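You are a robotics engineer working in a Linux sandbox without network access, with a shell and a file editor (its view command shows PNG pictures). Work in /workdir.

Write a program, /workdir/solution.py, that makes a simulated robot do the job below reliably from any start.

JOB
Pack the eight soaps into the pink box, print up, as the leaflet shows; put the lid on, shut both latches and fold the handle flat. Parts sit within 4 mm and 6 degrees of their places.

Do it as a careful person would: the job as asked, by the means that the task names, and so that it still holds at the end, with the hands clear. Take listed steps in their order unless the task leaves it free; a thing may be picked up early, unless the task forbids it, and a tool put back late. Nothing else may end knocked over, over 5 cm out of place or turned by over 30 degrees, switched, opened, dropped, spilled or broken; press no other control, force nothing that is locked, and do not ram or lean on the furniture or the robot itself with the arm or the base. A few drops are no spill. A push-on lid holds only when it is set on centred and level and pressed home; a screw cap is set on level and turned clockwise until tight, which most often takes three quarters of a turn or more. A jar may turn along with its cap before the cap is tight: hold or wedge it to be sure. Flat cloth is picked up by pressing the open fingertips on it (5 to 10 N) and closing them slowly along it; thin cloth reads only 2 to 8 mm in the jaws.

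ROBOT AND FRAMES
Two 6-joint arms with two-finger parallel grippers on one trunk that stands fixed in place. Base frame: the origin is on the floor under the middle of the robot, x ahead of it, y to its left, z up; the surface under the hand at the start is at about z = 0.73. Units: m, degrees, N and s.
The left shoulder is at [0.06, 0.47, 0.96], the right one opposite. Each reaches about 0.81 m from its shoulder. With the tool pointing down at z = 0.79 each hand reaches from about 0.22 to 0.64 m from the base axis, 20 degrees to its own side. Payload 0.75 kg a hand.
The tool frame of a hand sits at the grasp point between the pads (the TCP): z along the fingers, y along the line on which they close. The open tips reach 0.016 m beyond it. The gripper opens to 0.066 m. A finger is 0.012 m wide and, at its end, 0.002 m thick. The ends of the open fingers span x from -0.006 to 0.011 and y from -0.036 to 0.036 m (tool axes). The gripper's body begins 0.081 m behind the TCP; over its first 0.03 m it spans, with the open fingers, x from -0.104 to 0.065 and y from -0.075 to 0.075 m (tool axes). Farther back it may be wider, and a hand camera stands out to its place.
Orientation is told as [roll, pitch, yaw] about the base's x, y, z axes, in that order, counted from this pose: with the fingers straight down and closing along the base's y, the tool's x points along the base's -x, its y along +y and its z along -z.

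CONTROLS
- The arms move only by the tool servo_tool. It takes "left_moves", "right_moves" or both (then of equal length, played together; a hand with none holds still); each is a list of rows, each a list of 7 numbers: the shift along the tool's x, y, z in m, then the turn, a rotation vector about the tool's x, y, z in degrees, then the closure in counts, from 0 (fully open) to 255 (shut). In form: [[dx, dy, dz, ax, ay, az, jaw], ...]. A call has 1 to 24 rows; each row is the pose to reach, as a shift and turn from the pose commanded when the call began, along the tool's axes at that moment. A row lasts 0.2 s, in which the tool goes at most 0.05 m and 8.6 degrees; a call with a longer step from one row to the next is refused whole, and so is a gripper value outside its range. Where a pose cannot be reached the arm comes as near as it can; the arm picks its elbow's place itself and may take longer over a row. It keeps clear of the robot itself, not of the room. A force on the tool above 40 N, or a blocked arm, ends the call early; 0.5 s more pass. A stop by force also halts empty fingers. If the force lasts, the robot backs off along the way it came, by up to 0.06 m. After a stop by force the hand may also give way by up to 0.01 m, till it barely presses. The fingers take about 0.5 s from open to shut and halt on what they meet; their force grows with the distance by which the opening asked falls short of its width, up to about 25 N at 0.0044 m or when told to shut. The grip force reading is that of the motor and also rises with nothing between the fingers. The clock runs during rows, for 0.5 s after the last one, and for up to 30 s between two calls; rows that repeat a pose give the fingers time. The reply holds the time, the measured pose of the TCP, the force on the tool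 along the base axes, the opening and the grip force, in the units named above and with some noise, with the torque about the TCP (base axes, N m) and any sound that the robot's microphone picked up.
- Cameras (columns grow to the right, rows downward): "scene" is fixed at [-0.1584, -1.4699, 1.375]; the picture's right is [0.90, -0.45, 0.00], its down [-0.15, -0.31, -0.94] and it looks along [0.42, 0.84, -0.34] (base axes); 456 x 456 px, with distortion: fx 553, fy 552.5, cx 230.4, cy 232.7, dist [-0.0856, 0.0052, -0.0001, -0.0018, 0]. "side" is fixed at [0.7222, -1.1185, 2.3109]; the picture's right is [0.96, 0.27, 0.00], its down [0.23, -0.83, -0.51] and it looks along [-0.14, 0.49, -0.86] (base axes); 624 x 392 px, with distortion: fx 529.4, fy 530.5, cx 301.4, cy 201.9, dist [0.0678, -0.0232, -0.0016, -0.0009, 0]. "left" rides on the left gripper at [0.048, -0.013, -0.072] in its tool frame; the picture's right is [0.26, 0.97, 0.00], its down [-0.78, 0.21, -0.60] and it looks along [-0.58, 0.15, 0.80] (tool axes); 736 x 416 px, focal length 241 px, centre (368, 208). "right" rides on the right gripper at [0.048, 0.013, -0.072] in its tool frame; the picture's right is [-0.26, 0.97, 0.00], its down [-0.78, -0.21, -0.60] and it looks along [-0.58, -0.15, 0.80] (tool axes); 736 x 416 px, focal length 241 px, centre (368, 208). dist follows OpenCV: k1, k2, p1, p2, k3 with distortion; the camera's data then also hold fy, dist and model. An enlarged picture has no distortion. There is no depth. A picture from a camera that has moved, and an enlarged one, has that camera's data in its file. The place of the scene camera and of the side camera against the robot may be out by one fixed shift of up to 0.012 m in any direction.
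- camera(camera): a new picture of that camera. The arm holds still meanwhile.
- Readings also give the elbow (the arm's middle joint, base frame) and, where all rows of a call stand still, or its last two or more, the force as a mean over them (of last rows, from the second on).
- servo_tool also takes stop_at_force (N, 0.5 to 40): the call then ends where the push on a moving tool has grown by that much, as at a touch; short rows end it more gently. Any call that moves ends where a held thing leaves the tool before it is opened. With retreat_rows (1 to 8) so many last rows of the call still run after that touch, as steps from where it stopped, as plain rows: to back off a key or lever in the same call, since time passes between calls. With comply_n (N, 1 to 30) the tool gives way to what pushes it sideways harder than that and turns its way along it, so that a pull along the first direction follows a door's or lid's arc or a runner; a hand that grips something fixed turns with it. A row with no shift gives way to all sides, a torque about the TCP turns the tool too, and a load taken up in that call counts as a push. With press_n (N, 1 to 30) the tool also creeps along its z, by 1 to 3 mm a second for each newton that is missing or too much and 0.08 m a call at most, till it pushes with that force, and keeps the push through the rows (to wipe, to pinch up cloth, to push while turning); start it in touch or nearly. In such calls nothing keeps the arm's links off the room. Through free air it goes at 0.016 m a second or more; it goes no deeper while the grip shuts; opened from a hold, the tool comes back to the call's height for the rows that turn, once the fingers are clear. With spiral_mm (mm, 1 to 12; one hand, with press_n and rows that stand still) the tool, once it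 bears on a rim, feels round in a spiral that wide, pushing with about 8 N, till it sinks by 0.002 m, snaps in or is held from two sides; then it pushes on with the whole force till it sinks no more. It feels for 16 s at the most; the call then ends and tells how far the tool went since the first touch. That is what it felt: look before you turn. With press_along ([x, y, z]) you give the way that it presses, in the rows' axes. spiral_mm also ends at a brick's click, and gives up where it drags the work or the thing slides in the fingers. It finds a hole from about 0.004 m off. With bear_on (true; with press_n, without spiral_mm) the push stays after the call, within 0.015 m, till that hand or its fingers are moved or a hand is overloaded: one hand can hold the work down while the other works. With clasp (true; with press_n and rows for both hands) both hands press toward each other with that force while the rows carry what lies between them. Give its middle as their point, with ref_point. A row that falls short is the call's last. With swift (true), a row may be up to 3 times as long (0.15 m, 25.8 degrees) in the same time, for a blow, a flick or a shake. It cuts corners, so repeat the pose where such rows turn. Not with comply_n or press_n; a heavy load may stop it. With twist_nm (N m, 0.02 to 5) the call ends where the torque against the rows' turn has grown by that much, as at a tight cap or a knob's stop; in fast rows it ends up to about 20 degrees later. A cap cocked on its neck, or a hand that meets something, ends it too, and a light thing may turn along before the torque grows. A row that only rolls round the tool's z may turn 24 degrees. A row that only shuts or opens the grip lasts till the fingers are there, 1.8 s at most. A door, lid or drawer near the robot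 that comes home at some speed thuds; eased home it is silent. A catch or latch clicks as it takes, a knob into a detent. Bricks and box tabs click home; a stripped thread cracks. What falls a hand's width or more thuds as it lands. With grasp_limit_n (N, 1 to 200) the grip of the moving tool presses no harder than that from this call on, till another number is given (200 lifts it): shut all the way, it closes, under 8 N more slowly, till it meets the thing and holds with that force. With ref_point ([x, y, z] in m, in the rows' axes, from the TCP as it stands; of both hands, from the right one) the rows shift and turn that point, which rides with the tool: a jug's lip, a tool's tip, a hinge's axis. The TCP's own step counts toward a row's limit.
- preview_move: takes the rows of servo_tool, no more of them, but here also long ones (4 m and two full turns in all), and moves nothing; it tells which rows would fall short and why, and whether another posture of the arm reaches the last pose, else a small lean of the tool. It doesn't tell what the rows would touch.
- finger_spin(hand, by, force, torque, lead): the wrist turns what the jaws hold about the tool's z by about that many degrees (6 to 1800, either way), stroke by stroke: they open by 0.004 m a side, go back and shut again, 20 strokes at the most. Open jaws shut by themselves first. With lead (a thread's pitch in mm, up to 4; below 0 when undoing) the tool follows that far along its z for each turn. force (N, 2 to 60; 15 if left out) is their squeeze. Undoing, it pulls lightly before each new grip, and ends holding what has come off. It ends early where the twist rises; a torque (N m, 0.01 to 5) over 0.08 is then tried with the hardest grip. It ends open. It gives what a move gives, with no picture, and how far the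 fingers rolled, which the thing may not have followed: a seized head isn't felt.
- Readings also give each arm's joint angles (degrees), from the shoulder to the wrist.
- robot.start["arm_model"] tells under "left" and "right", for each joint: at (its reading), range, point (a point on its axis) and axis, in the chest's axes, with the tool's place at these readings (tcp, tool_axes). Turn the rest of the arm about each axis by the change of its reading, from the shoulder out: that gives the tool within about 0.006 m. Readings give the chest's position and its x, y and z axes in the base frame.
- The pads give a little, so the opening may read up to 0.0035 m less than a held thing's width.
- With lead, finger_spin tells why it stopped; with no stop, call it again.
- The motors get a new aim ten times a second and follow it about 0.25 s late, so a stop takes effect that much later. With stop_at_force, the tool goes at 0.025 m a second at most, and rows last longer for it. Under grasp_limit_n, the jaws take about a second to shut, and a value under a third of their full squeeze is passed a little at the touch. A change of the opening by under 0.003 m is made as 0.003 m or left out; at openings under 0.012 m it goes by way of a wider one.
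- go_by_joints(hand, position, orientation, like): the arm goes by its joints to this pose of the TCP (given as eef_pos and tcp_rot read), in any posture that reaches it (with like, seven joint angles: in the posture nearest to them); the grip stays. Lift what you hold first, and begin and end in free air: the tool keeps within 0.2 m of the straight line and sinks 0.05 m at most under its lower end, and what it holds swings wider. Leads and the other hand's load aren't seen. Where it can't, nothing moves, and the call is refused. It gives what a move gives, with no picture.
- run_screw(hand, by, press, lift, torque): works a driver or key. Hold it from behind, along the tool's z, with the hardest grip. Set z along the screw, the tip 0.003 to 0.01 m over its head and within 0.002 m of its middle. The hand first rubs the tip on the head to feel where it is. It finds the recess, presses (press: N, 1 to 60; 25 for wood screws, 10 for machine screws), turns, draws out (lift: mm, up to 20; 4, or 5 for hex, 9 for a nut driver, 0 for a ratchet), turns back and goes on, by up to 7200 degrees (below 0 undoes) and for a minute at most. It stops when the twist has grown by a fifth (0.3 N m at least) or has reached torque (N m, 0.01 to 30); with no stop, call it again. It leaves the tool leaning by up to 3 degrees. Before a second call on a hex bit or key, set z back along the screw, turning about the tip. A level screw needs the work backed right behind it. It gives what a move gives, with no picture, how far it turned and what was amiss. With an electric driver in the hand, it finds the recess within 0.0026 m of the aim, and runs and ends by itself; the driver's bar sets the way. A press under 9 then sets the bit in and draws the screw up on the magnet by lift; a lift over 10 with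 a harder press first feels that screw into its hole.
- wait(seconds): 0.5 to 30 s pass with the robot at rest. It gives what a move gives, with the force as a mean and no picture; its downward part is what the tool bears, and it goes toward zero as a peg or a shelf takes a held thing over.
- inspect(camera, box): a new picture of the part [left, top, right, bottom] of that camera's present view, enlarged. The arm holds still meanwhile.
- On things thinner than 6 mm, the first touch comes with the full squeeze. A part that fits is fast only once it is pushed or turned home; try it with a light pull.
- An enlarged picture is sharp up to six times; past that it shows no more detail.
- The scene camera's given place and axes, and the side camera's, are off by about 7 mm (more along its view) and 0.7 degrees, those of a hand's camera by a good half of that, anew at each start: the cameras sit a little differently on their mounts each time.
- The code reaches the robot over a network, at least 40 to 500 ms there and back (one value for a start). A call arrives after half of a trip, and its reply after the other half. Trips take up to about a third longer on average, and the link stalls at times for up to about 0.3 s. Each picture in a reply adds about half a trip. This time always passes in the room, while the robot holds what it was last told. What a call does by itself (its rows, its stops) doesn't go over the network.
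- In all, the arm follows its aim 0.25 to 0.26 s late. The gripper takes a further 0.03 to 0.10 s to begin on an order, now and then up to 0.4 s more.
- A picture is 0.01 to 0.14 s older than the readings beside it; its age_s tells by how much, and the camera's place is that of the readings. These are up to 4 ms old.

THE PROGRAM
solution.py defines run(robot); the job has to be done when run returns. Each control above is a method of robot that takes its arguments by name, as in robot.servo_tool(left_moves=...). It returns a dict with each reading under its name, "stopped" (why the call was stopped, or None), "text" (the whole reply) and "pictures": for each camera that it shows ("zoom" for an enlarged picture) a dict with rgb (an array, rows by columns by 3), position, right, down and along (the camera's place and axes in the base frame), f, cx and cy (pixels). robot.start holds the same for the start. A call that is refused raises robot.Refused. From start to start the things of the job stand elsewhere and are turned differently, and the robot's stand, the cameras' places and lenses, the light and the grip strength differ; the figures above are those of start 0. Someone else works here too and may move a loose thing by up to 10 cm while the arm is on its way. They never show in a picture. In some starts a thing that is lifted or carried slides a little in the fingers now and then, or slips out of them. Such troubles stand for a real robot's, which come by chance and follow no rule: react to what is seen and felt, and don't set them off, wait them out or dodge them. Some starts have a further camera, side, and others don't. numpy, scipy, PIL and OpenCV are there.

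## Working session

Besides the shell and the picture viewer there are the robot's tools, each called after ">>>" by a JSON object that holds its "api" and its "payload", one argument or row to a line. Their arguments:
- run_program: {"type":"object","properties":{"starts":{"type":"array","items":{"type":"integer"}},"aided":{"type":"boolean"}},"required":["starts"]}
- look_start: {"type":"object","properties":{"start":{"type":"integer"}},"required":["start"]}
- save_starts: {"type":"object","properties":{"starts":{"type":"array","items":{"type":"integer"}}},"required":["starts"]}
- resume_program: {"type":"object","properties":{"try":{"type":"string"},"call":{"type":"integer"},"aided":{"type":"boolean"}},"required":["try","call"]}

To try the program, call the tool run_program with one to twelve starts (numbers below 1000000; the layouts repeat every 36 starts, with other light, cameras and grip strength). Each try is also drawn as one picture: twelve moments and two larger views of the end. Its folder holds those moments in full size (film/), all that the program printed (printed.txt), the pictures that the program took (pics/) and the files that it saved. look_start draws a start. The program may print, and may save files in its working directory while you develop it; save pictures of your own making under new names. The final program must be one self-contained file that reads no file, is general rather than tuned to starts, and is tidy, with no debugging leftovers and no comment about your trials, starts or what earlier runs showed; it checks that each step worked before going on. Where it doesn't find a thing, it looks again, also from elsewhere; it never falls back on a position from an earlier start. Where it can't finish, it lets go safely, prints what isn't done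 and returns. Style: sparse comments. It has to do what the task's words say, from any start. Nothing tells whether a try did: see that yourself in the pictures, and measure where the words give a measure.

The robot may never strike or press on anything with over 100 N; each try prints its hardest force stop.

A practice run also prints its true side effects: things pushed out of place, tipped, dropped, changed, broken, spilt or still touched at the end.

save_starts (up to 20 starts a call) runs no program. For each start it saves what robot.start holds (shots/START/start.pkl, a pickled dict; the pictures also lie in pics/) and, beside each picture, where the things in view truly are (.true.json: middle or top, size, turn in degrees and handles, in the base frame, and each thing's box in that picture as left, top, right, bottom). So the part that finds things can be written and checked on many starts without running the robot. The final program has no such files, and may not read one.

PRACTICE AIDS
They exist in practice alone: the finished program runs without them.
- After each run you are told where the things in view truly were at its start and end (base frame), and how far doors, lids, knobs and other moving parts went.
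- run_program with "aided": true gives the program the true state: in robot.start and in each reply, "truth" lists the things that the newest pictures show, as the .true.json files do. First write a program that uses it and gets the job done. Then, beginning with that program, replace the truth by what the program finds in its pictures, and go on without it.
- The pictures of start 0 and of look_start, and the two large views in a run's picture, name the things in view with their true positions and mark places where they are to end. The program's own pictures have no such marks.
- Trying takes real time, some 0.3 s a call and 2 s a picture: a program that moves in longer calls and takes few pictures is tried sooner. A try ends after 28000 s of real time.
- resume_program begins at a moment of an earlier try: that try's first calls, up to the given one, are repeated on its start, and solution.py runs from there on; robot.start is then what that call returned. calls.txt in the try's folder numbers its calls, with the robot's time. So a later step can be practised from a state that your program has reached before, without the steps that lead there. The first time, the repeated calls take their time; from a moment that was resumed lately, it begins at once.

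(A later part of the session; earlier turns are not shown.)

```bash
cd /workdir && cat dev/src/e_arm.py dev/src/f_plan.py
```

```text
# ---------------------------------------------------------------- moving an arm

class Setback(Exception):
    """A step didn't work, or found things changed."""


def camera_mount(hand):
    side = 1 if hand == 'right' else -1
    axes = [[-0.256 * side, 0.9667, 0], [-0.7758, -0.2054 * side, -0.5966], [-0.5768, -0.1528 * side, 0.8025]]
    return pose((0.0483, 0.0129 * side, -0.0722), Rotation.from_matrix(np.transpose(axes)).as_matrix())


def camera_place(picture):
    return pose(picture['position'], np.c_[picture['right'], picture['down'], picture['along']])


class Arm:
    def __init__(self, robot, hand, estimate):
        self.robot, self.hand, self.estimate = robot, hand, estimate
        self.mount, self.balance = camera_mount(hand), 1.0
        self.held, self.grasp, self.opening, self.clicked = None, None, OPEN, False
        # How far each joint's command has to lead it, going up and going down.
        self.lead = np.array([[0.2, 1.4, 0.5, 0.3, 0.3, 0.3], [-0.2, -0.8, -0.5, -0.3, -0.3, -0.3]])
        self.read(robot.start)
        self.command, self.learnt_at, self.given_mount = self.q, self.q, camera_mount(hand)
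        self.given_mount[:, 3] = (inv(forward(hand, self.q)) @ camera_place(robot.start['pictures'][hand]))[:, 3]

    @property
    def load(self):
        return MASS[self.held.kind] if self.held else 0.0

    @property
    def tool(self):
        return self.estimate.tool(self.hand, self.q, self.load)

    def joints_for(self, T):
        return self.estimate.joints(self.hand, T, self.load)

    def points(self):
        own = gripper_points(self.gap)
        return np.vstack([own, apply(self.grasp, BODY[self.held.kind])]) if self.held else own

    def read(self, reply):
        R = Rotation.from_euler('xyz', reply[self.hand + '_tcp_rot'], degrees=True).as_matrix()
        self.q = joints(self.hand, pose(reply[self.hand + '_eef_pos'], R @ DOWN[:3, :3]))
        self.gap, self.clicked = reply[self.hand + '_finger_gap'], self.clicked or 'click' in reply.get('text', '')
        self.force = np.array(reply[self.hand + '_contact_force'])  # DEBUG

    def play(self, commands, **options):
        """Runs through these commanded joint angles, one a row."""
        jaw = float(np.clip(255 * (1 - self.opening / OPEN), 0, 255))
        for first in range(0, len(commands), 24):
            part = np.array(commands[first:first + 24])
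            steps = to_twist(inv(forward(self.hand, self.command)) @ forward(self.hand, part)) / spread(1, 1)
            reply = self.robot.servo_tool(**{self.hand + '_moves': [[*map(float, s), jaw] for s in steps]}, **options)
            self.read(reply)
            self.command = part[-1]
            if reply['stopped'] or np.abs(self.command - self.q).max() > 25:
                self.command = self.q
                return False
        return True

    def rows(self, corners, step):
        """Rows through these joint angles that ease in and out of each."""
        rows = []
        for a, b in zip([self.command, *corners], corners):
            for n in itertools.count(1):
                parts = np.linspace(0, 1, n + 1)
                way = a + np.outer(0.3 * parts + 0.35 * (1 - np.cos(np.pi * parts)), b - a)
                T = forward(self.hand, way)
                moves = to_twist(inv(T[:-1]) @ T[1:])
                if norm(moves[:, :3]).max() < step and norm(moves[:, 3:]).max() < min(8, 250 * step) * DEG:
                    break
            rows += list(way[1:])
        return rows

    def go(self, way, step=0.02, learn=True):
        """Moves through these joint readings, leading each joint by what its friction takes."""
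        way, commands = [self.q, *way], [self.command]
        for a, b in zip(way, way[1:]):
            lead = np.where(np.abs(b - a) > 0.06, np.where(b > a, *self.lead), commands[-1] - b)
            commands.append(b + lead)
        if not self.play(self.rows(commands[1:], step) + commands[-1:]):
            raise Setback(f'the {self.hand} arm was stopped')
        if learn:
            change = way[-1] - way[-2]
            correction = 0.8 * (np.clip(self.command - self.q, -4, 4) - np.where(change > 0, *self.lead))
            used = np.array([change > 0.06, change < -0.06])
            # Far from where they were learnt, both leads of a joint are off alike.
            self.lead += correction * (used | (used.any(0) & (np.abs(self.q - self.learnt_at).max() > 12)))
            self.learnt_at = self.q

    def line(self, *targets, step=0.02, learn=False):
        """Moves straight to each of these true poses in turn."""
        way = []
        for a, b in zip([self.tool, *targets], targets):
            count = int(norm(a[:3, 3] - b[:3, 3]) / 0.04) + 1
            way += list(self.joints_for(between(a, b, np.arange(1, count + 1) / count)))
        if joint_margin(np.array(way)).min() < -3:
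            raise Setback(f'the {self.hand} arm cannot reach')
        self.go(way, step, learn)

    def miss(self, T, point=TIP):
        """How far this point of the tool is from where it would be at T, in base axes."""
        return (self.tool @ point)[:3, 3] - (T @ point)[:3, 3]

    def settle(self, T, point=TIP, across=0.0008, upright=0.003, tries=6):
        """Brings a point of the tool onto its place; the other joints make up for the sticky shoulder."""
        for _ in range(tries):
            miss, turned = self.miss(T, point), norm(to_twist(inv(T) @ self.tool)[3:]) / DEG
            if norm(miss[:2]) < across and abs(miss[2]) < upright and turned < 1.2:
                return True
            wanted = self.joints_for(T)
            at = self.estimate.tool(self.hand, wanted + np.eye(7)[:, 1:] * 0.01, self.load) @ point
            J = np.c_[at[1:, :3, 3] - at[0, :3, 3], to_twist(inv(at[0]) @ at[1:])[:, 3:]].T / 0.01
            J /= np.array([across, across, upright, *[1.2 * DEG] * 3])[:, None]
            error, best = self.q - wanted, None
            for free in itertools.product((False, True), repeat=6):
                free, left = np.array(free), error.copy()
                if free.any():
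                    left[free] = -np.linalg.lstsq(J[:, free], J[:, ~free] @ error[~free], rcond=None)[0]
                scatter = norm(J.T) * [0.05, 0.25, 0.12, 0.15, 0.12, 0.15] * free
                cost = norm(J @ left) ** 2 + norm(scatter) ** 2
                if best is None or cost < best[0]:
                    best = cost, wanted + left
            if np.abs(best[1] - self.q).max() <= 0.06:
                break
            self.go([best[1]])
        return norm(self.miss(T, point)[:2]) < 2 * across

    def raised(self, q, height):
        T = shift(z=height) @ forward(self.hand, q)
        wrist = T[:3, 3] - HAND * T[:3, 2] - SHOULDER[self.hand]
        room = np.sqrt(0.595 ** 2 - wrist[2] ** 2)
        T[:2, 3] -= unit(wrist[:2]) * max(norm(wrist[:2]) - room, 0)
        return np.clip(joints(self.hand, T), JOINT_LOW, JOINT_HIGH) if height else q

    def travel(self, T, layout):
        """Goes to T by the lowest way that clears the things of the layout."""
        goal, points, best = self.joints_for(T), self.points(), None
        if joint_margin(goal) < -3:
            raise Setback(f'the {self.hand} arm cannot reach')
        for up, down in sorted(itertools.product((0, 0.03, 0.06, 0.1, 0.14, 0.19, 0.25), repeat=2), key=sum):
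            corners = [self.q, self.raised(self.q, up), self.raised(goal, down), goal]
            way = np.vstack([np.linspace(a, b, int(np.abs(b - a).max() / 2.5) + 2) for a, b in zip(corners, corners[1:])])
            tools = self.estimate.tool(self.hand, way, self.load)
            clouds = apply(tools, points)
            room = np.c_[gaps(layout, clouds), clouds[..., 2].min(1) - TABLE]
            need = 0.025
            for end in (0, -1):
                away = norm(clouds - clouds[end])[:, ::8].max(1) - np.abs(tools[:, 2, 3] - tools[end, 2, 3])
                need = np.minimum(need, room[end] - 0.002 + 0.3 * np.maximum(away - 0.03, 0)[:, None])
            slack = (room - need).min()
            if best is None or slack > best[0]:
                best = slack, [b for a, b in zip(corners, corners[1:]) if b is not a]
            if slack >= 0:
                break
        if best[0] < -0.02:
            raise Setback(f'the {self.hand} arm finds no clear way')
        self.go(best[1], 0.03 if self.held else 0.045)

    def fingers(self, opening, **options):
        self.opening = opening
        self.play([self.command] * 3, **options)

    def picture(self):
        for _ in range(3):
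            before = self.tool
            picture = self.robot.camera(camera=self.hand)['pictures'][self.hand]
            self.q = joints(self.hand, camera_place(picture) @ inv(self.given_mount))
            if (np.abs(to_twist(inv(before) @ self.tool)) < spread(0.0007, 0.2)).all():
                break
        view = View(picture, self.balance)
        view.hand, view.q, view.load, view.mount = self.hand, self.q, self.load, self.mount
        self.estimate.follow(self.hand, self.q)
        return view


# ---------------------------------------------------------------- making room and bringing things into reach

HOVER = shift(0, 0, 0.045)
WORK_Y = (-0.86, 0.4)
EFFORT = {'red': 3, 'green': 3, 'cream': 3, 'lid': 4, 'box': 7, 'leaflet': np.inf}


class Hold:
    """A way to take hold of a thing: to carry it, to drag it by its top, or to slide it by its rim."""

    def __init__(self, how, hand, grip, cost, opening=OPEN):
        self.how, self.hand, self.grip, self.cost, self.opening = how, hand, grip, cost, opening
        self.points = gripper_points(opening)


class Move:
    def __init__(self, thing, hold, goal, cost, blockers, volume):
        self.thing, self.hold, self.goal, self.cost = thing, hold, goal, cost
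        self.blockers, self.volume = blockers, volume


def either_way(how, hands, grips, opening=OPEN):
    return [Hold(how, hand, turn('z', flip) @ grip, cost, opening)
            for hand in hands for grip, cost in grips for flip in (0, 180)]


SOAP_HOLDS = either_way('carry', HANDS, [(grip_pose(tilt, offset, 0.017), 1 + tilt / 60 - 20 * offset)
                                         for tilt, offset in ((0, 0), (15, 0), (30, 0), (40, -0.012))])
LID_HOLDS = either_way('carry', ['right'], [(shift(z=0.055) @ grip_pose(tilt, 0, 0.016), 1 + tilt / 30)
                                            for tilt in (0, 12, 25)], 0.04)
BOX_HOLDS = either_way('slide', ['right'], [(shift(x, y, BOX_HEIGHT) @ grip_pose(tilt, 0, 0.014), 1 + tilt / 40 + 5 * abs(x))
                                            for x in (-0.06, 0, 0.06) for y in (-0.09, 0.09) for tilt in (0, 20)], 0.045)


def drag_holds(T):
    holds = []
    for hand, tilt, aside in itertools.product(HANDS, (15, 30, 44), (0, -25, 25)):
        away = T[:3, 3] - SHOULDER[hand]
        yaw = np.arctan2(away[1], away[0]) / DEG - yaw_of(T) + aside
        holds.append(Hold('drag', hand, turn('z', yaw) @ grip_pose(tilt, -0.006, 0),
                          2.5 + tilt / 60 + abs(aside) / 100, 0.02))
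    return holds


class Planner:
    def __init__(self, estimate, layout, front):
        self.estimate, self.layout, self.front = estimate, layout, front

    def holds(self, thing):
        if thing.kind in SOAP:
            return SOAP_HOLDS + drag_holds(self.layout[thing])
        return LID_HOLDS if thing.kind == 'lid' else BOX_HOLDS

    def reach_cost(self, hand, tools):
        """For each row of tool poses: nothing if well within reach, endless if not all are reached."""
        cost = np.full(len(tools), np.inf)
        near = (joints(hand, tools)[..., 2] > -6).all(1) & (tools[..., 0, 3] > 0.22).all(1)
        if near.any():
            q = self.estimate.joints(hand, tools[near], 0.2)
            margin = np.minimum(joint_margin(q) - 2, q[..., 2] - 15).min(1)
            smooth = (np.ptp(q[..., 3:], axis=1) < 170).all(1) | (tools.shape[1] < 3)
            cost[near] = np.where((margin > 0) & smooth, 0.5 * ramp(-margin, -15, 0), np.inf)
        return cost

    def holding(self, hold, ways, others):
        """Cost and things in the way of the gripper, for each row of the thing's poses."""
        tools = ways @ hold.grip
        if hold.how == 'carry':
            tools = np.concatenate([tools, HOVER @ tools], 1)
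        cost, blocked = self.reach_cost(hold.hand, tools), np.zeros((len(ways), len(others)), bool)
        fine = np.isfinite(cost)
        if fine.any():
            points = apply(tools[fine, :ways.shape[1]], hold.points).reshape(fine.sum(), -1, 3)
            room = gaps(others, points)
            blocked[fine] = room < [0.003 if thing.kind in SOAP else 0.007 for thing in others]
            cost[fine] += 0.5 * ramp(-room.min(1), -0.015, 0)
        return cost, blocked

    def gripping(self, places, holds, others, fixed=()):
        """Cost of, things in the way of, and choice of the best of these holds at each place."""
        costs, blocks = zip(*(self.holding(hold, places[:, None], others) for hold in holds))
        costs = np.array(costs) + np.array([[hold.cost] for hold in holds])
        best = (costs + self.effort(np.array(blocks), others, fixed)).argmin(0)
        each = np.arange(len(places))
        return costs[best, each], np.array(blocks)[best, each], best

    @staticmethod
    def effort(blocked, others, fixed):
        return np.where(blocked, [np.inf if thing in fixed else EFFORT[thing.kind] for thing in others], 0).sum(-1)

    def places(self, thing, xs, ys, yaws):
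        places = flat(*grid(xs, ys, yaws).T, thing.table_z)
        a, b = PRISMS[thing.kind][0][:2]
        feet = apply(places, grid([-a, a], [-b, b], [0]) * 0.75)
        return places[(feet[..., 0].min(1) > self.front) & (feet[..., 1].min(1) > WORK_Y[0])
                      & (feet[..., 1].max(1) < WORK_Y[1])]

    def moves(self, thing, holds, goals, cost=0.0, blocked=False, fixed=()):
        """The best moves to any of these goals, one for each set of things in the way."""
        here, others, body = self.layout[thing], without(self.layout, thing), BODY[thing.kind]
        if not len(goals):
            return []
        room = gaps(others, apply(goals, body))
        cost = cost + 0.6 * ramp(-room.min(1), -0.03, -0.01) + norm(goals[:, :2, 3] - here[:2, 3])
        blocked = blocked | (room < 0.01)
        usable = np.isfinite(cost + self.effort(blocked, others, fixed))
        goals, cost, blocked, found, swept = goals[usable], cost[usable], blocked[usable], {}, None
        for hold in holds if len(goals) else []:
            start_cost, start_blocked = self.holding(hold, here[None, None], others)
            if not np.isfinite(start_cost + self.effort(start_blocked, others, fixed))[0]:
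                continue
            if hold.how == 'carry':
                ways, in_way = goals[:, None], blocked | start_blocked
            else:
                if swept is None:
                    swept = np.stack([between(here, goal, np.linspace(0, 1, 9)) for goal in goals])
                    room = np.min([gaps(others, apply(swept[:, i], body)) for i in range(1, 9)], 0)
                    brushed = room < np.minimum(0.008, gaps(others, apply(here, body)) - 0.001)
                ways, in_way = swept[:, ::2], blocked | brushed
            way_cost, way_blocked = self.holding(hold, ways, others)
            in_way = in_way | way_blocked
            total = cost + hold.cost + start_cost + way_cost + self.effort(in_way, others, fixed)
            if hold.how == 'drag':
                total += np.where(np.abs(wrap(yaw_of(goals) - yaw_of(here))) < 1, 0, np.inf)
            for i in np.argsort(total)[:60]:
                blockers = tuple(itertools.compress(others, in_way[i]))
                if total[i] < (found[blockers].cost if blockers in found else np.inf):
                    way = np.stack([here, goals[i]]) if hold.how == 'carry' else swept[i]
                    volume = np.concatenate([apply(way @ hold.grip, hold.points), apply(way, body)], 1)
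                    found[blockers] = Move(thing, hold, goals[i], total[i], blockers, volume.reshape(-1, 3))
        return sorted(found.values(), key=lambda move: move.cost)

    def nearby(self, thing):
        x, y, yaw = *self.layout[thing][:2, 3], yaw_of(self.layout[thing])
        steps = np.array([-0.2, -0.16, -0.125, -0.095, -0.07, -0.045, -0.02, 0, 0.02, 0.045, 0.07, 0.1, 0.14, 0.2])
        if thing.kind in SOAP:
            return self.places(thing, x + steps[:-3], y + steps, [yaw])
        return self.places(thing, x + steps[1:-2:2], y + steps[1::2], yaw + np.array([0, -25, 25, -60, 60]))

    def clearing(self, thing, pending=()):
        """Moves that take a thing out of the way of the pending moves, to where it can be taken again."""
        goals, others = self.nearby(thing), without(self.layout, thing)
        if thing.kind in SOAP:
            spread_out = self.places(thing, np.arange(0.27, 0.6, 0.04), np.arange(-0.75, 0.4, 0.04), [0, 90])
            goals = np.concatenate([goals, spread_out])
        for move in pending:
            volume = move.volume[move.volume[:, 2] < thing.table_z + PRISMS[thing.kind][-1][-1] + 0.03]
            volume = np.unique(np.round(volume / 0.008), axis=0) * 0.008
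            if len(goals) and len(volume):
                goals = goals[gaps({thing: np.eye(4)}, apply(inv(goals), volume))[:, 0] > 0.018]
        if not len(goals):
            return []
        later = {**others, **{move.thing: move.goal for move in pending if move.thing.kind == 'box'}}
        fixed = [move.thing for move in pending if move.thing.kind != 'box' or len(pending) > 1]
        if thing.kind == 'box':
            return self.moves(thing, BOX_HOLDS, goals, fixed=fixed)
        cost, blocked, _ = self.gripping(goals, SOAP_HOLDS if thing.kind in SOAP else LID_HOLDS, later, fixed)
        cost += self.effort(blocked, later, fixed + [other for other in later if other.kind == 'box'])
        return self.moves(thing, self.holds(thing), goals, cost - 1, fixed=fixed)

    def first_step(self, moves, pending=()):
        """The best of these moves if its way is free, else a move that helps to free it."""
        for move in moves[:4 if not pending else 2]:
            if not move.blockers:
                return move
            for blocker in move.blockers if len(pending) < 3 else ():
                step = self.first_step(self.clearing(blocker, (*pending, move)), (*pending, move))
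                if step:
                    return step
        return None

    def taking(self, thing, holds, fixed):
        """The move, without a goal, of picking a thing up where it lies."""
        here, others = self.layout[thing], without(self.layout, thing)
        cost, blocked, choice = self.gripping(here[None], holds, others, fixed)
        cost, hold = (cost + self.effort(blocked, others, fixed))[0] - 1, holds[choice[0]]
        blockers = tuple(itertools.compress(others, blocked[0]))
        return [Move(thing, hold, None, cost, blockers, apply(here @ hold.grip, hold.points))] if cost < np.inf else []

    def toward_pick(self, soaps, holds, fixed):
        """The next move toward picking up one of these soaps with one of these holds."""
        moves = [move for soap in soaps for move in self.taking(soap, holds, fixed)]
        if all(move.blockers for move in moves):
            for soap in soaps:
                others = without(self.layout, soap)
                goals = np.concatenate([self.nearby(soap), self.places(
                    soap, np.arange(0.27, 0.47, 0.02), np.arange(-0.12, 0.13, 0.02), np.arange(0, 360, 30))])
                cost, blocked, _ = self.gripping(goals, holds, others, fixed)
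                moves += self.moves(soap, self.holds(soap), goals, cost - 1, blocked, fixed)
                if not self.taking(soap, SOAP_HOLDS, list(others)):
                    for move in self.clearing(soap):
                        move.cost += 1.5
                        moves += [move] if move.hold.how == 'drag' and not set(move.blockers) & set(fixed) else []
        return self.first_step(sorted(moves, key=lambda move: move.cost))

    def stranded(self, soap, box, place):
        """Whether the box, standing at this place, would keep both arms from a soap."""
        tall = {thing: T for thing, T in self.layout.items() if thing is soap or thing.kind == 'leaflet'}
        alone = Planner(self.estimate, {**tall, box: place}, self.front)
        return not (alone.taking(soap, SOAP_HOLDS, [box])
                    or any(not move.blockers for move in alone.clearing(soap)))

    def toward_box_place(self, box, goals, cost):
        """The next move toward having the box at the best of these places."""
        moves = self.moves(box, BOX_HOLDS, goals, cost)[:4]
        for move in moves:
            stranded = tuple(thing for thing in self.layout if thing.kind in SOAP and thing not in move.blockers
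                             and self.stranded(thing, box, move.goal))
            move.blockers, move.cost = stranded + move.blockers, move.cost + 5 * len(stranded)
        return self.first_step(sorted(moves, key=lambda move: move.cost))
```

```bash
cd /workdir && cat dev/src/g_look.py dev/src/h_handle.py
```

```text
# ---------------------------------------------------------------- looking

EDGES = {'box': box_edges, 'lid': lid_edges, 'closed': closed_edges}
# What a thing looks like from above: its colour, its half sizes and their height in its frame.
TOPS = {'box': ('box', RIM_OUT[:2], 0.14), 'lid': ('lid', LID_OUT[:2], 0.013), 'closed': ('lid', LID_OUT[:2], 0.152),
        **{kind: (kind, size[:2] / 2, 0) for kind, size in SOAP.items()}}
FACE = {kind: grid(np.linspace(-0.42, 0.42, 6) * size[0], np.linspace(-0.4, 0.4, 3) * size[1], [0])
        for kind, size in SOAP.items()}
FACE['box'], FACE['lid'] = outline_points(RIM_OUT, BOX_HEIGHT, 5, 3, 1)[0], outline_points(LID_OUT, 0.013, 5, 3, 1)[0]
LEAST_PART = {'box': 0.2, 'lid': 0.4, 'red': 0.4, 'green': 0.4, 'cream': 0.4}
CLEAR_RAY = (0, -0.47, 1)
PARKED = {'left': flat(0.3, 0.42, -10, 1.04) @ DOWN, 'right': flat(0.3, -0.55, 0, 1.04) @ DOWN}
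SQUARE = {'left': [-15, -35], 'right': [15, 35]}
LOOKOUTS = (('left', 0.27, 0.22), ('left', 0.42, 0.2), ('left', 0.58, 0.2), ('right', 0.3, -0.15), ('right', 0.47, -0.1),
            ('right', 0.64, -0.2), ('right', 0.6, -0.6), ('right', 0.45, -0.65), ('right', 0.3, -0.62))


class Scene:
    """The things on the table and the means to keep track of them."""

    def __init__(self, robot):
        self.robot, self.estimate = robot, Estimate()
        self.arms = {hand: Arm(robot, hand, self.estimate) for hand in HANDS}
        self.box, self.lid, self.leaflet = map(self.estimate.new_thing, ('box', 'lid', 'leaflet'))
        self.soaps = [self.estimate.new_thing(kind) for kind in ['red'] * 4 + ['green', 'cream'] * 2]
        self.things, self.pose = [self.box, self.lid, *self.soaps], self.estimate.pose
        self.front, self.busy, self.surveyed = 1.0, None, False

    def loose(self):
        held = [arm.held for arm in self.arms.values()]
        return [thing for thing in self.things if thing not in held and not thing.packed]

    def layout(self, *leave_out):
        layout = {thing: self.pose(thing) for thing in self.loose() if thing.found}
        if self.lid.packed:
            layout[self.lid] = up(LID_SEAT) @ self.pose(self.box)
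        layout[self.leaflet] = (self.pose(self.leaflet) if self.leaflet.found else flat(0.6, 0.16, 0)) @ LEANING
        return without(layout, *leave_out)

    def shape(self, thing):
        return 'closed' if thing is self.box and self.lid.packed else thing.kind

    def take(self, hand):
        """The arm to work with, once the other is out of its way."""
        if self.busy != hand:
            other = self.arms['left' if hand == 'right' else 'right']
            other.travel(PARKED[other.hand], self.layout())
        self.busy = hand
        return self.arms[hand]

    def viewpoint(self, arm, point, distance, yaws=None, tilts=(-10, 3, 15, 28, 40), ray=CLEAR_RAY):
        away = point - SHOULDER[arm.hand]
        yaws = np.arctan2(away[1], away[0]) / DEG + np.array([0, 25, -25]) if yaws is None else yaws
        for more, tilt, yaw in itertools.product((0, 0.05, 0.1, 0.16), tilts, yaws):
            T = turn('z', yaw) @ turn('y', -tilt) @ DOWN
            T[:3, 3] = point - apply(T @ arm.mount, [unit(np.array(ray)) * (distance + more)])[0]
            q, points = arm.joints_for(T), apply(T, arm.points())
            if min(joint_margin(q), q[2] - 15) > 2 and T[0, 3] > 0.22 and gaps(self.layout(), points).min() > 0.02:
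                return T
        raise Setback(f'the {arm.hand} arm has no place to look from')

    def look_at(self, arm, point, distance, *choices):
        arm.travel(self.viewpoint(arm, np.asarray(point), distance, *choices), self.layout())
        return self.observe(arm)

    def calibrate(self, arm):
        """Finds the camera's seat from the fingers in its picture, and its white balance from the table."""
        fits, nominal = [], camera_mount(arm.hand)
        for opening in (0.042, OPEN, 0.05, 0.034, OPEN):
            arm.fingers(opening)
            view = arm.picture()
            sighting = see_fingers(view, nominal, arm.gap)
            if sighting and sighting.match > 0.7:
                fits.append(to_twist(inv(sighting.T @ nominal)))
            agreeing = [fit for fit in fits if norm((fit - fits[-1])[:3]) < 0.001]
            if len(agreeing) > 1 and opening == OPEN:
                arm.mount = nominal @ from_twist(np.mean(agreeing, 0))
                view.hide_fingers(arm.mount, arm.gap)
                colours, seen = view.rectify(view.rgb, inv(arm.tool @ arm.mount) @ flat(0.52, -0.22, 0), (125, 45), 0.01)
                colours = colours[seen > 0] + 1
                grey = np.median(colours / colours.mean(1, keepdims=True), 0)
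                arm.balance = arm.balance / grey
                return
        raise Setback(f'the {arm.hand} camera does not show its fingers clearly')

    def camera(self, view):
        return self.estimate.tool(view.hand, view.q, view.load) @ view.mount

    def visible(self, view, thing):
        """The part of a thing's upper face that this picture should show well."""
        camera, points = self.camera(view), apply(self.pose(thing), FACE[thing.kind])
        local, rays = apply(inv(camera), points), camera[:3, 3] - points
        shown = ((sample(view.free, view.project(local)) > 0.99) & (local[:, 2] > 0.02)
                 & (unit(rays)[:, 2] > (0.55 if thing.kind in SOAP else 0.42)) & (norm(rays) < (0.5 if thing.kind in SOAP else 0.65)))
        if thing.packed:
            above = [other for other in self.soaps if other.packed and other.z > thing.z + 0.02
                     and norm((self.pose(other) - self.pose(thing))[:2, 3]) < 0.045]
            line = points[:, None] + rays[:, None] * np.linspace(0, 1, 25)[:, None]
            shown &= (wall_gap(apply(inv(self.pose(self.box)), line)) > 0) & (not above)
        return shown.mean()

    def box_moved(self, before):
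        """Moves what is packed along with the box, whose two ends look alike."""
        if (inv(before) @ self.pose(self.box))[0, 0] < 0:
            self.estimate.x[self.box.slots[2]] += 180
        for soap in self.soaps:
            if soap.packed:
                self.estimate.put(soap, self.pose(self.box) @ inv(before) @ self.pose(soap), doubt=(0.005, 0.005, 2))

    def accept(self, view, thing, sighting, z=None):
        """Takes in a sighting of a thing that lies level, where it was or somewhere new."""
        estimate, before = self.estimate, self.pose(thing)
        if not (thing.known and estimate.update(thing, view, sighting)):
            saved = estimate.x.copy(), estimate.P.copy(), thing.z
            estimate.put(thing, self.camera(view) @ sighting.T, z)
            if not estimate.update(thing, view, sighting):
                estimate.x, estimate.P, thing.z = saved
                return False
            if thing is self.box:
                self.box_moved(before)
        thing.found = thing.known = True
        view.sightings[thing] = sighting
        return True

    def refresh(self, view, thing):
        T = inv(self.camera(view)) @ self.pose(thing)
        if thing.kind in SOAP:
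            sighting = see_soap(view, thing.kind, T) or see_soap(view, thing.kind, T, 0.026, np.arange(-24, 25, 6))
        else:
            edges = EDGES[self.shape(thing)]
            sighting = (see_outline(view, T, edges, (6, 4, 3, 3), 0.85) or see_outline(view, T, edges, match=0.7)
                        or see_outline(view, search_outline(view, T, edges), edges))
        return bool(sighting) and self.accept(view, thing, sighting)

    def glance(self, arm, thing, T):
        """Looks at a thing from T, and from a little aside if glare or the fingers hide it there."""
        for aside in (shift(), shift(0.02, 0, -0.045), shift(0, 0.035, -0.07)):
            if joint_margin(arm.joints_for(T @ aside)) > -3:
                arm.travel(T @ aside, self.layout())
                if abs(arm.gap - arm.opening) > 0.004 and not arm.held:
                    arm.fingers(arm.opening)
                view = self.observe(arm)
                if thing in view.sightings or self.refresh(view, thing):
                    return view
        thing.known = False
        raise Setback(f'the {thing.name} is not where it was')

    def scan(self, view, kind):
        """Searches a picture for things of this kind that aren't where they were thought to be."""
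        things = [thing for thing in self.loose() if thing.kind == kind]
        z = things[0].table_z
        colour, half, top = TOPS[self.shape(things[0])]
        blobs = find_blobs(view, self.camera(view), colour, half, z + top, 6 if kind in SOAP else 2, 0.012 if kind in SOAP else 0.03)
        before = self.camera(view)
        for x, y, yaw in sorted(blobs, key=lambda blob: norm(blob[:2] - before[:2, 3]) * (kind in SOAP)):
            T = inv(before) @ flat(x, y, yaw, z)
            if kind in SOAP:
                sighting = see_soap(view, kind, T, 0.014, np.add.outer([0, 180], [-12, -6, 0, 6, 12]).ravel())
            else:
                sighting = see_outline(view, T, EDGES[self.shape(things[0])], (24, 16, 12, 8, 6, 4, 3, 3))
            if not sighting or sighting.seen < 0.5 or norm(sighting.T[:3, 3]) > 0.65:
                continue
            place = (self.camera(view) @ sighting.T)[:2, 3]
            away = {thing: norm(self.pose(thing)[:2, 3] - place) for thing in things}
            options = ([thing for thing in things if thing.known and away[thing] < 0.045]
                       or [thing for thing in things if not thing.known])
            if options and min(options, key=away.get) not in view.sightings:
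                self.accept(view, min(options, key=away.get), sighting, z)

    def observe(self, arm):
        """Takes a picture and brings all that it shows up to date."""
        view = arm.picture()
        view.hide_fingers(arm.mount, arm.gap)
        view.sightings, view.grasp = {}, None
        if arm.held:
            kind, T = arm.held.kind, inv(arm.mount) @ arm.grasp
            if kind in SOAP:
                sighting = see_soap(view, kind, T, 0.01) or see_soap(view, kind, T @ shift(z=-0.008), 0.03)
            else:
                sighting = see_outline(view, T, lid_edges, (16, 12, 8, 6, 4, 3, 3))
            if sighting:
                arm.grasp = view.grasp = arm.mount @ sighting.T
            view.hide(apply(inv(arm.mount) @ arm.grasp, BODY[kind]), 5)
        self.check(view, [self.box], arm.held)
        if not self.lid.packed:
            self.check(view, [soap for soap in self.soaps if soap.packed and self.box.known], arm.held)
            free = view.free.copy()
            if self.box.known:
                view.hide(apply(inv(self.camera(view)) @ self.pose(self.box), BODY['box']), 2)
            self.check(view, [thing for thing in self.loose() if thing is not self.box], arm.held)
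            view.free = free
        return view

    def check(self, view, things, held):
        for thing in things:
            if thing.known and thing is not held:
                self.estimate.loosen(thing, (0.0001, 0.0001, 0.03))
                part = 0.5 if self.shape(thing) == 'closed' else self.visible(view, thing)
                if part > LEAST_PART[thing.kind] and not self.refresh(view, thing) and not thing.packed:
                    thing.known = part < (0.6 if thing is self.box else 0.9)
        for kind in dict.fromkeys(thing.kind for thing in things if not thing.known and thing in self.loose()):
            self.scan(view, kind)

    def find_leaflet(self, view):
        """The foot of the leaflet is where a wide bright sheet begins behind the bare table."""
        best, cell = (0.2, None), 0.005
        for yaw in np.arange(-12, 13, 2):
            T = flat(0.68, 0.16, yaw)
            bright, seen = view.rectify(colour_map(view, 'leaflet'), inv(self.camera(view)) @ T, (151, 81), cell)
            kernel = np.pad(np.ones((84, 5), np.float32), ((0, 0), (5, 0)), constant_values=-1)
            kernel = np.pad(kernel, ((6, 6), (0, 0)))
            kernel[:6, 5:] = kernel[-6:, 5:] = -1
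            score = cv2.filter2D((bright - 0.5) * seen, -1, kernel / 420, borderType=cv2.BORDER_CONSTANT)
            _, top, _, (column, row) = cv2.minMaxLoc(score)
            best = max(best, (top, T @ shift((column - 40.5) * cell, (row - 75) * cell)), key=lambda item: item[0])
        if best[1] is not None and best[0] > 0.4:
            self.estimate.put(self.leaflet, best[1])
            self.leaflet.found = True

    def search(self, things):
        """Looks for these things where they last were, then from all round."""
        for thing in things:
            if thing.found and not thing.known:
                place = self.pose(thing)[:3, 3]
                hand = 'left' if place[1] > 0.02 and thing.kind in SOAP else 'right'
                self.look_at(self.take(hand), place, 0.34 if thing.kind in SOAP else 0.42)
        for again, (hand, x, y) in itertools.product((False, True), LOOKOUTS):
            if all(thing.known for thing in things):
                return
            self.look_at(self.take(hand), (x + 0.06 * again, y, TABLE + 0.03), 0.36, None if again else SQUARE[hand])
        missing = [thing.name for thing in things if not thing.known]
        if missing:
            raise Setback('not found: ' + ', '.join(missing))

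    def survey(self):
        """Finds everything; seeing things from several postures also tells the arms' errors."""
        for hand, point in (('right', (0.46, -0.27, 0.8)), ('left', (0.42, 0.14, 0.78))):
            arm = self.take(hand)
            arm.travel(self.viewpoint(arm, np.array(point), 0.38), self.layout())
            self.calibrate(arm)
            self.observe(arm)
            if hand == 'right':
                self.search([self.box])
                arm = self.take(hand)
                for yaw in (-25, 60):
                    self.look_at(arm, self.pose(self.box)[:3, 3] + [0, 0, BOX_HEIGHT], 0.25, [yaw, 20])
                self.look_at(arm, (0.48, -0.6, TABLE), 0.4)
        self.look_at(arm, (0.27, 0.22, TABLE + 0.03), 0.36, SQUARE['left'])
        self.look_at(arm, (0.38, 0.0, TABLE + 0.03), 0.36, [-50])
        for point, yaws in (((0.58, 0.18), [-15, 0]), ((0.66, 0.1), [-25])):
            if not self.leaflet.found:
                self.find_leaflet(self.look_at(arm, (*point, TABLE + 0.03), 0.36, yaws))
        self.search(self.loose())
        self.front = min(apply(self.pose(thing), prism_points(*PRISMS[thing.kind][0]))[:, 0].min() for thing in self.loose())
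        self.surveyed = True


# ---------------------------------------------------------------- moving things about

def grip_width(thing):
    return SOAP[thing.kind][1] if thing.kind in SOAP else 0.0065


class Handling(Scene):
    def approach(self, thing, hold, height=0.045):
        """Hovers over a thing until a fresh picture finds it right under the hand."""
        arm = self.take(hold.hand)
        arm.opening = hold.opening
        for _ in range(3):
            planned = self.pose(thing)
            self.glance(arm, thing, up(height) @ planned @ hold.grip)
            change = to_twist(inv(planned) @ self.pose(thing))
            if norm(change[:2]) > 0.02 or abs(change[5]) > 12 * DEG:
                raise Setback(f'the {thing.name} lies elsewhere')
            if norm(change[:2]) < 0.008:
                break
        T = self.pose(thing) @ hold.grip
        if gaps(self.layout(thing), apply(T, hold.points)).min() < 0:
            raise Setback(f'something is in the way at the {thing.name}')
        return arm, T

    def lower(self, arm, T, point=TIP, slack=0.002):
        """Goes down to T; False if something holds the tool up."""
        arm.line(T, step=0.012)
        for _ in range(3):
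            high = arm.miss(T, point)[2]
            if high < slack or high > 0.007:
                break
            arm.line(up(-0.001) @ T)
        return arm.miss(T, point)[2] < slack + 0.002

    def grasp(self, arm, thing, T, lift):
        """Goes down round a thing, shuts the fingers on it and lifts it."""
        top = apply(self.pose(thing), BODY[thing.kind])[:, 2].max()
        above = up(top + 0.007 - apply(T, gripper_points(arm.opening))[:, 2].min()) @ T
        arm.line(above, learn=True)
        arm.settle(above)
        if not self.lower(arm, T):
            raise Setback(f'a finger landed on the {thing.name}')
        opening = arm.opening
        arm.fingers(0)
        if not -0.005 < arm.gap - grip_width(thing) < 0.003:
            arm.fingers(opening)
            raise Setback(f'the fingers missed the {thing.name}')
        arm.held, arm.grasp, thing.packed = thing, inv(arm.tool) @ self.pose(thing), False
        arm.line(up(lift) @ arm.tool, step=0.012)
        self.check_held(arm)

    def pick(self, thing, hold):
        arm, T = self.approach(thing, hold)
        self.grasp(arm, thing, T, 0.04)
        return arm

    def check_held(self, arm):
        """Looks at what the hand holds, and at what else is in view."""
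        for _ in range(2):
            view = self.observe(arm)
            if view.grasp is not None:
                return view
        raise Setback(f'the {arm.held.name} is not seen in the fingers')

    def release(self, arm, height=0.045):
        thing, T = arm.held, arm.tool @ arm.grasp
        arm.fingers(OPEN if thing.kind in SOAP else 0.04)
        arm.held = None
        self.estimate.put(thing, T, doubt=(0.004, 0.004, 3))
        arm.line(up(height) @ arm.tool, step=0.015)

    def set_down(self, arm, goal):
        arm.travel(up(0.035) @ goal @ inv(arm.grasp), self.layout())
        self.observe(arm)
        self.lower(arm, up(-0.0005) @ goal @ inv(arm.grasp), arm.grasp)
        arm.held.z = arm.held.table_z
        self.release(arm)

    def put_aside(self, arm):
        """Sets what the hand holds down on the nearest free place."""
        thing, layout, here = arm.held, self.layout(), arm.tool @ arm.grasp
        planner = Planner(self.estimate, layout, self.front)
        goals = planner.places(thing, np.arange(0.27, 0.62, 0.03), np.arange(-0.75, 0.35, 0.03),
                               yaw_of(here) + np.arange(-90, 91, 45))
        cost, blocked = planner.holding(Hold('carry', arm.hand, inv(arm.grasp), 0), goals[:, None], layout)
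        room = gaps(layout, apply(goals, BODY[thing.kind])).min(1)
        cost += norm(goals[:, :2, 3] - here[:2, 3]) + 2 * ramp(-room, -0.04, -0.01) + 10 * (blocked.any(1) | (room < 0.01))
        if cost.min() > 10:
            raise Setback(f'no free place for the {thing.name}')
        self.set_down(arm, goals[cost.argmin()])

    def carry(self, move):
        self.set_down(self.pick(move.thing, move.hold), move.goal)

    def slide(self, move):
        """Pinches the box's rim and slides the box along the table."""
        hold = move.hold
        arm, T = self.approach(self.box, hold)
        arm.line(up(0.02) @ T, learn=True)
        arm.settle(up(0.02) @ T, across=0.0015)
        self.lower(arm, T)
        arm.fingers(0)
        before = self.pose(self.box)
        grip = inv(before) @ arm.tool
        try:
            if not 0.006 < arm.gap < 0.02:
                raise Setback('the fingers missed the rim')
            arm.line(*between(before, move.goal, np.linspace(0.25, 1, 4)) @ grip, step=0.015)
        finally:
            self.estimate.put(self.box, arm.tool @ inv(grip), doubt=(0.01, 0.01, 5))
            self.box_moved(before)
            arm.fingers(hold.opening)
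        arm.line(HOVER @ arm.tool)
        self.look_in_box(arm)

    def drag(self, move):
        """Presses the fingertips on a thing and draws it along the table."""
        thing, hold = move.thing, move.hold
        arm, T = self.approach(thing, hold, 0.035)
        arm.line(up(-0.02) @ T, step=0.01)
        arm.line(up(-0.02) @ move.goal @ hold.grip, step=0.01)
        self.estimate.put(thing, arm.tool @ inv(hold.grip), doubt=(0.02, 0.02, 15))
        arm.line(HOVER @ move.goal @ hold.grip)
        self.observe(arm)

    def make(self, move):
        print('move', move.thing.kind, move.hold.how, move.hold.hand, self.pose(move.thing)[:2, 3].round(3), move.goal[:2, 3].round(3), yaw_of(move.goal).round())  # DEBUG
        {'carry': self.carry, 'slide': self.slide, 'drag': self.drag}[move.hold.how](move)

    def planner(self):
        self.search([thing for thing in self.loose() if not thing.known])
        return Planner(self.estimate, self.layout(), self.front)

    def fetch(self, kind, holds):
        """Gets a thing of this kind into the right hand, making room and handing it over as needed."""
        for _ in range(10):
            planner = self.planner()
            move = planner.toward_pick([thing for thing in self.loose() if thing.kind == kind], holds, [self.box])
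            if not move:
                break
            if move.goal is None:
                return self.pick(move.thing, move.hold)
            self.make(move)
        raise Setback(f'no {NAMES[kind]} comes within reach')

    def look_in_box(self, arm, distance=0.22):
        box = self.pose(self.box)
        yaw = wrap(yaw_of(box) - 90, 180) + 15
        T = self.viewpoint(arm, box[:3, 3] + [0, 0, BOX_HEIGHT], distance, [yaw], (-10, 0, 10, 20), (-0.08, -0.27, 1))
        view = self.glance(arm, self.box, T)
        if arm.held and norm((self.pose(self.box) - box)[:2, 3]) > 0.015:
            raise Setback('the box has been moved')
        return view

    def back_off(self, arm):
        """Draws the hand straight up from between things."""
        points = apply(arm.tool, arm.points())
        near = gaps({self.box: self.pose(self.box)}, points)[0] < 0.01
        rise = TABLE + (BOX_HEIGHT + 0.025 if near else 0.07) - points[:, 2].min()
        if rise > 0.005:
            arm.go([arm.raised(arm.q, part * rise) for part in (0.33, 0.67, 1)], learn=False)

    def recover(self):
        """Frees both hands after a setback."""
        for arm in self.arms.values():
            thing = arm.held
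            if thing:
                arm.fingers(0)
                if arm.gap < max(grip_width(thing) - 0.008, 0.0015):
                    self.estimate.put(thing, arm.tool @ arm.grasp, thing.table_z)
                    arm.held, thing.known = None, False
            self.back_off(arm)
            if arm.held:
                self.observe(arm)
                self.put_aside(arm)
```

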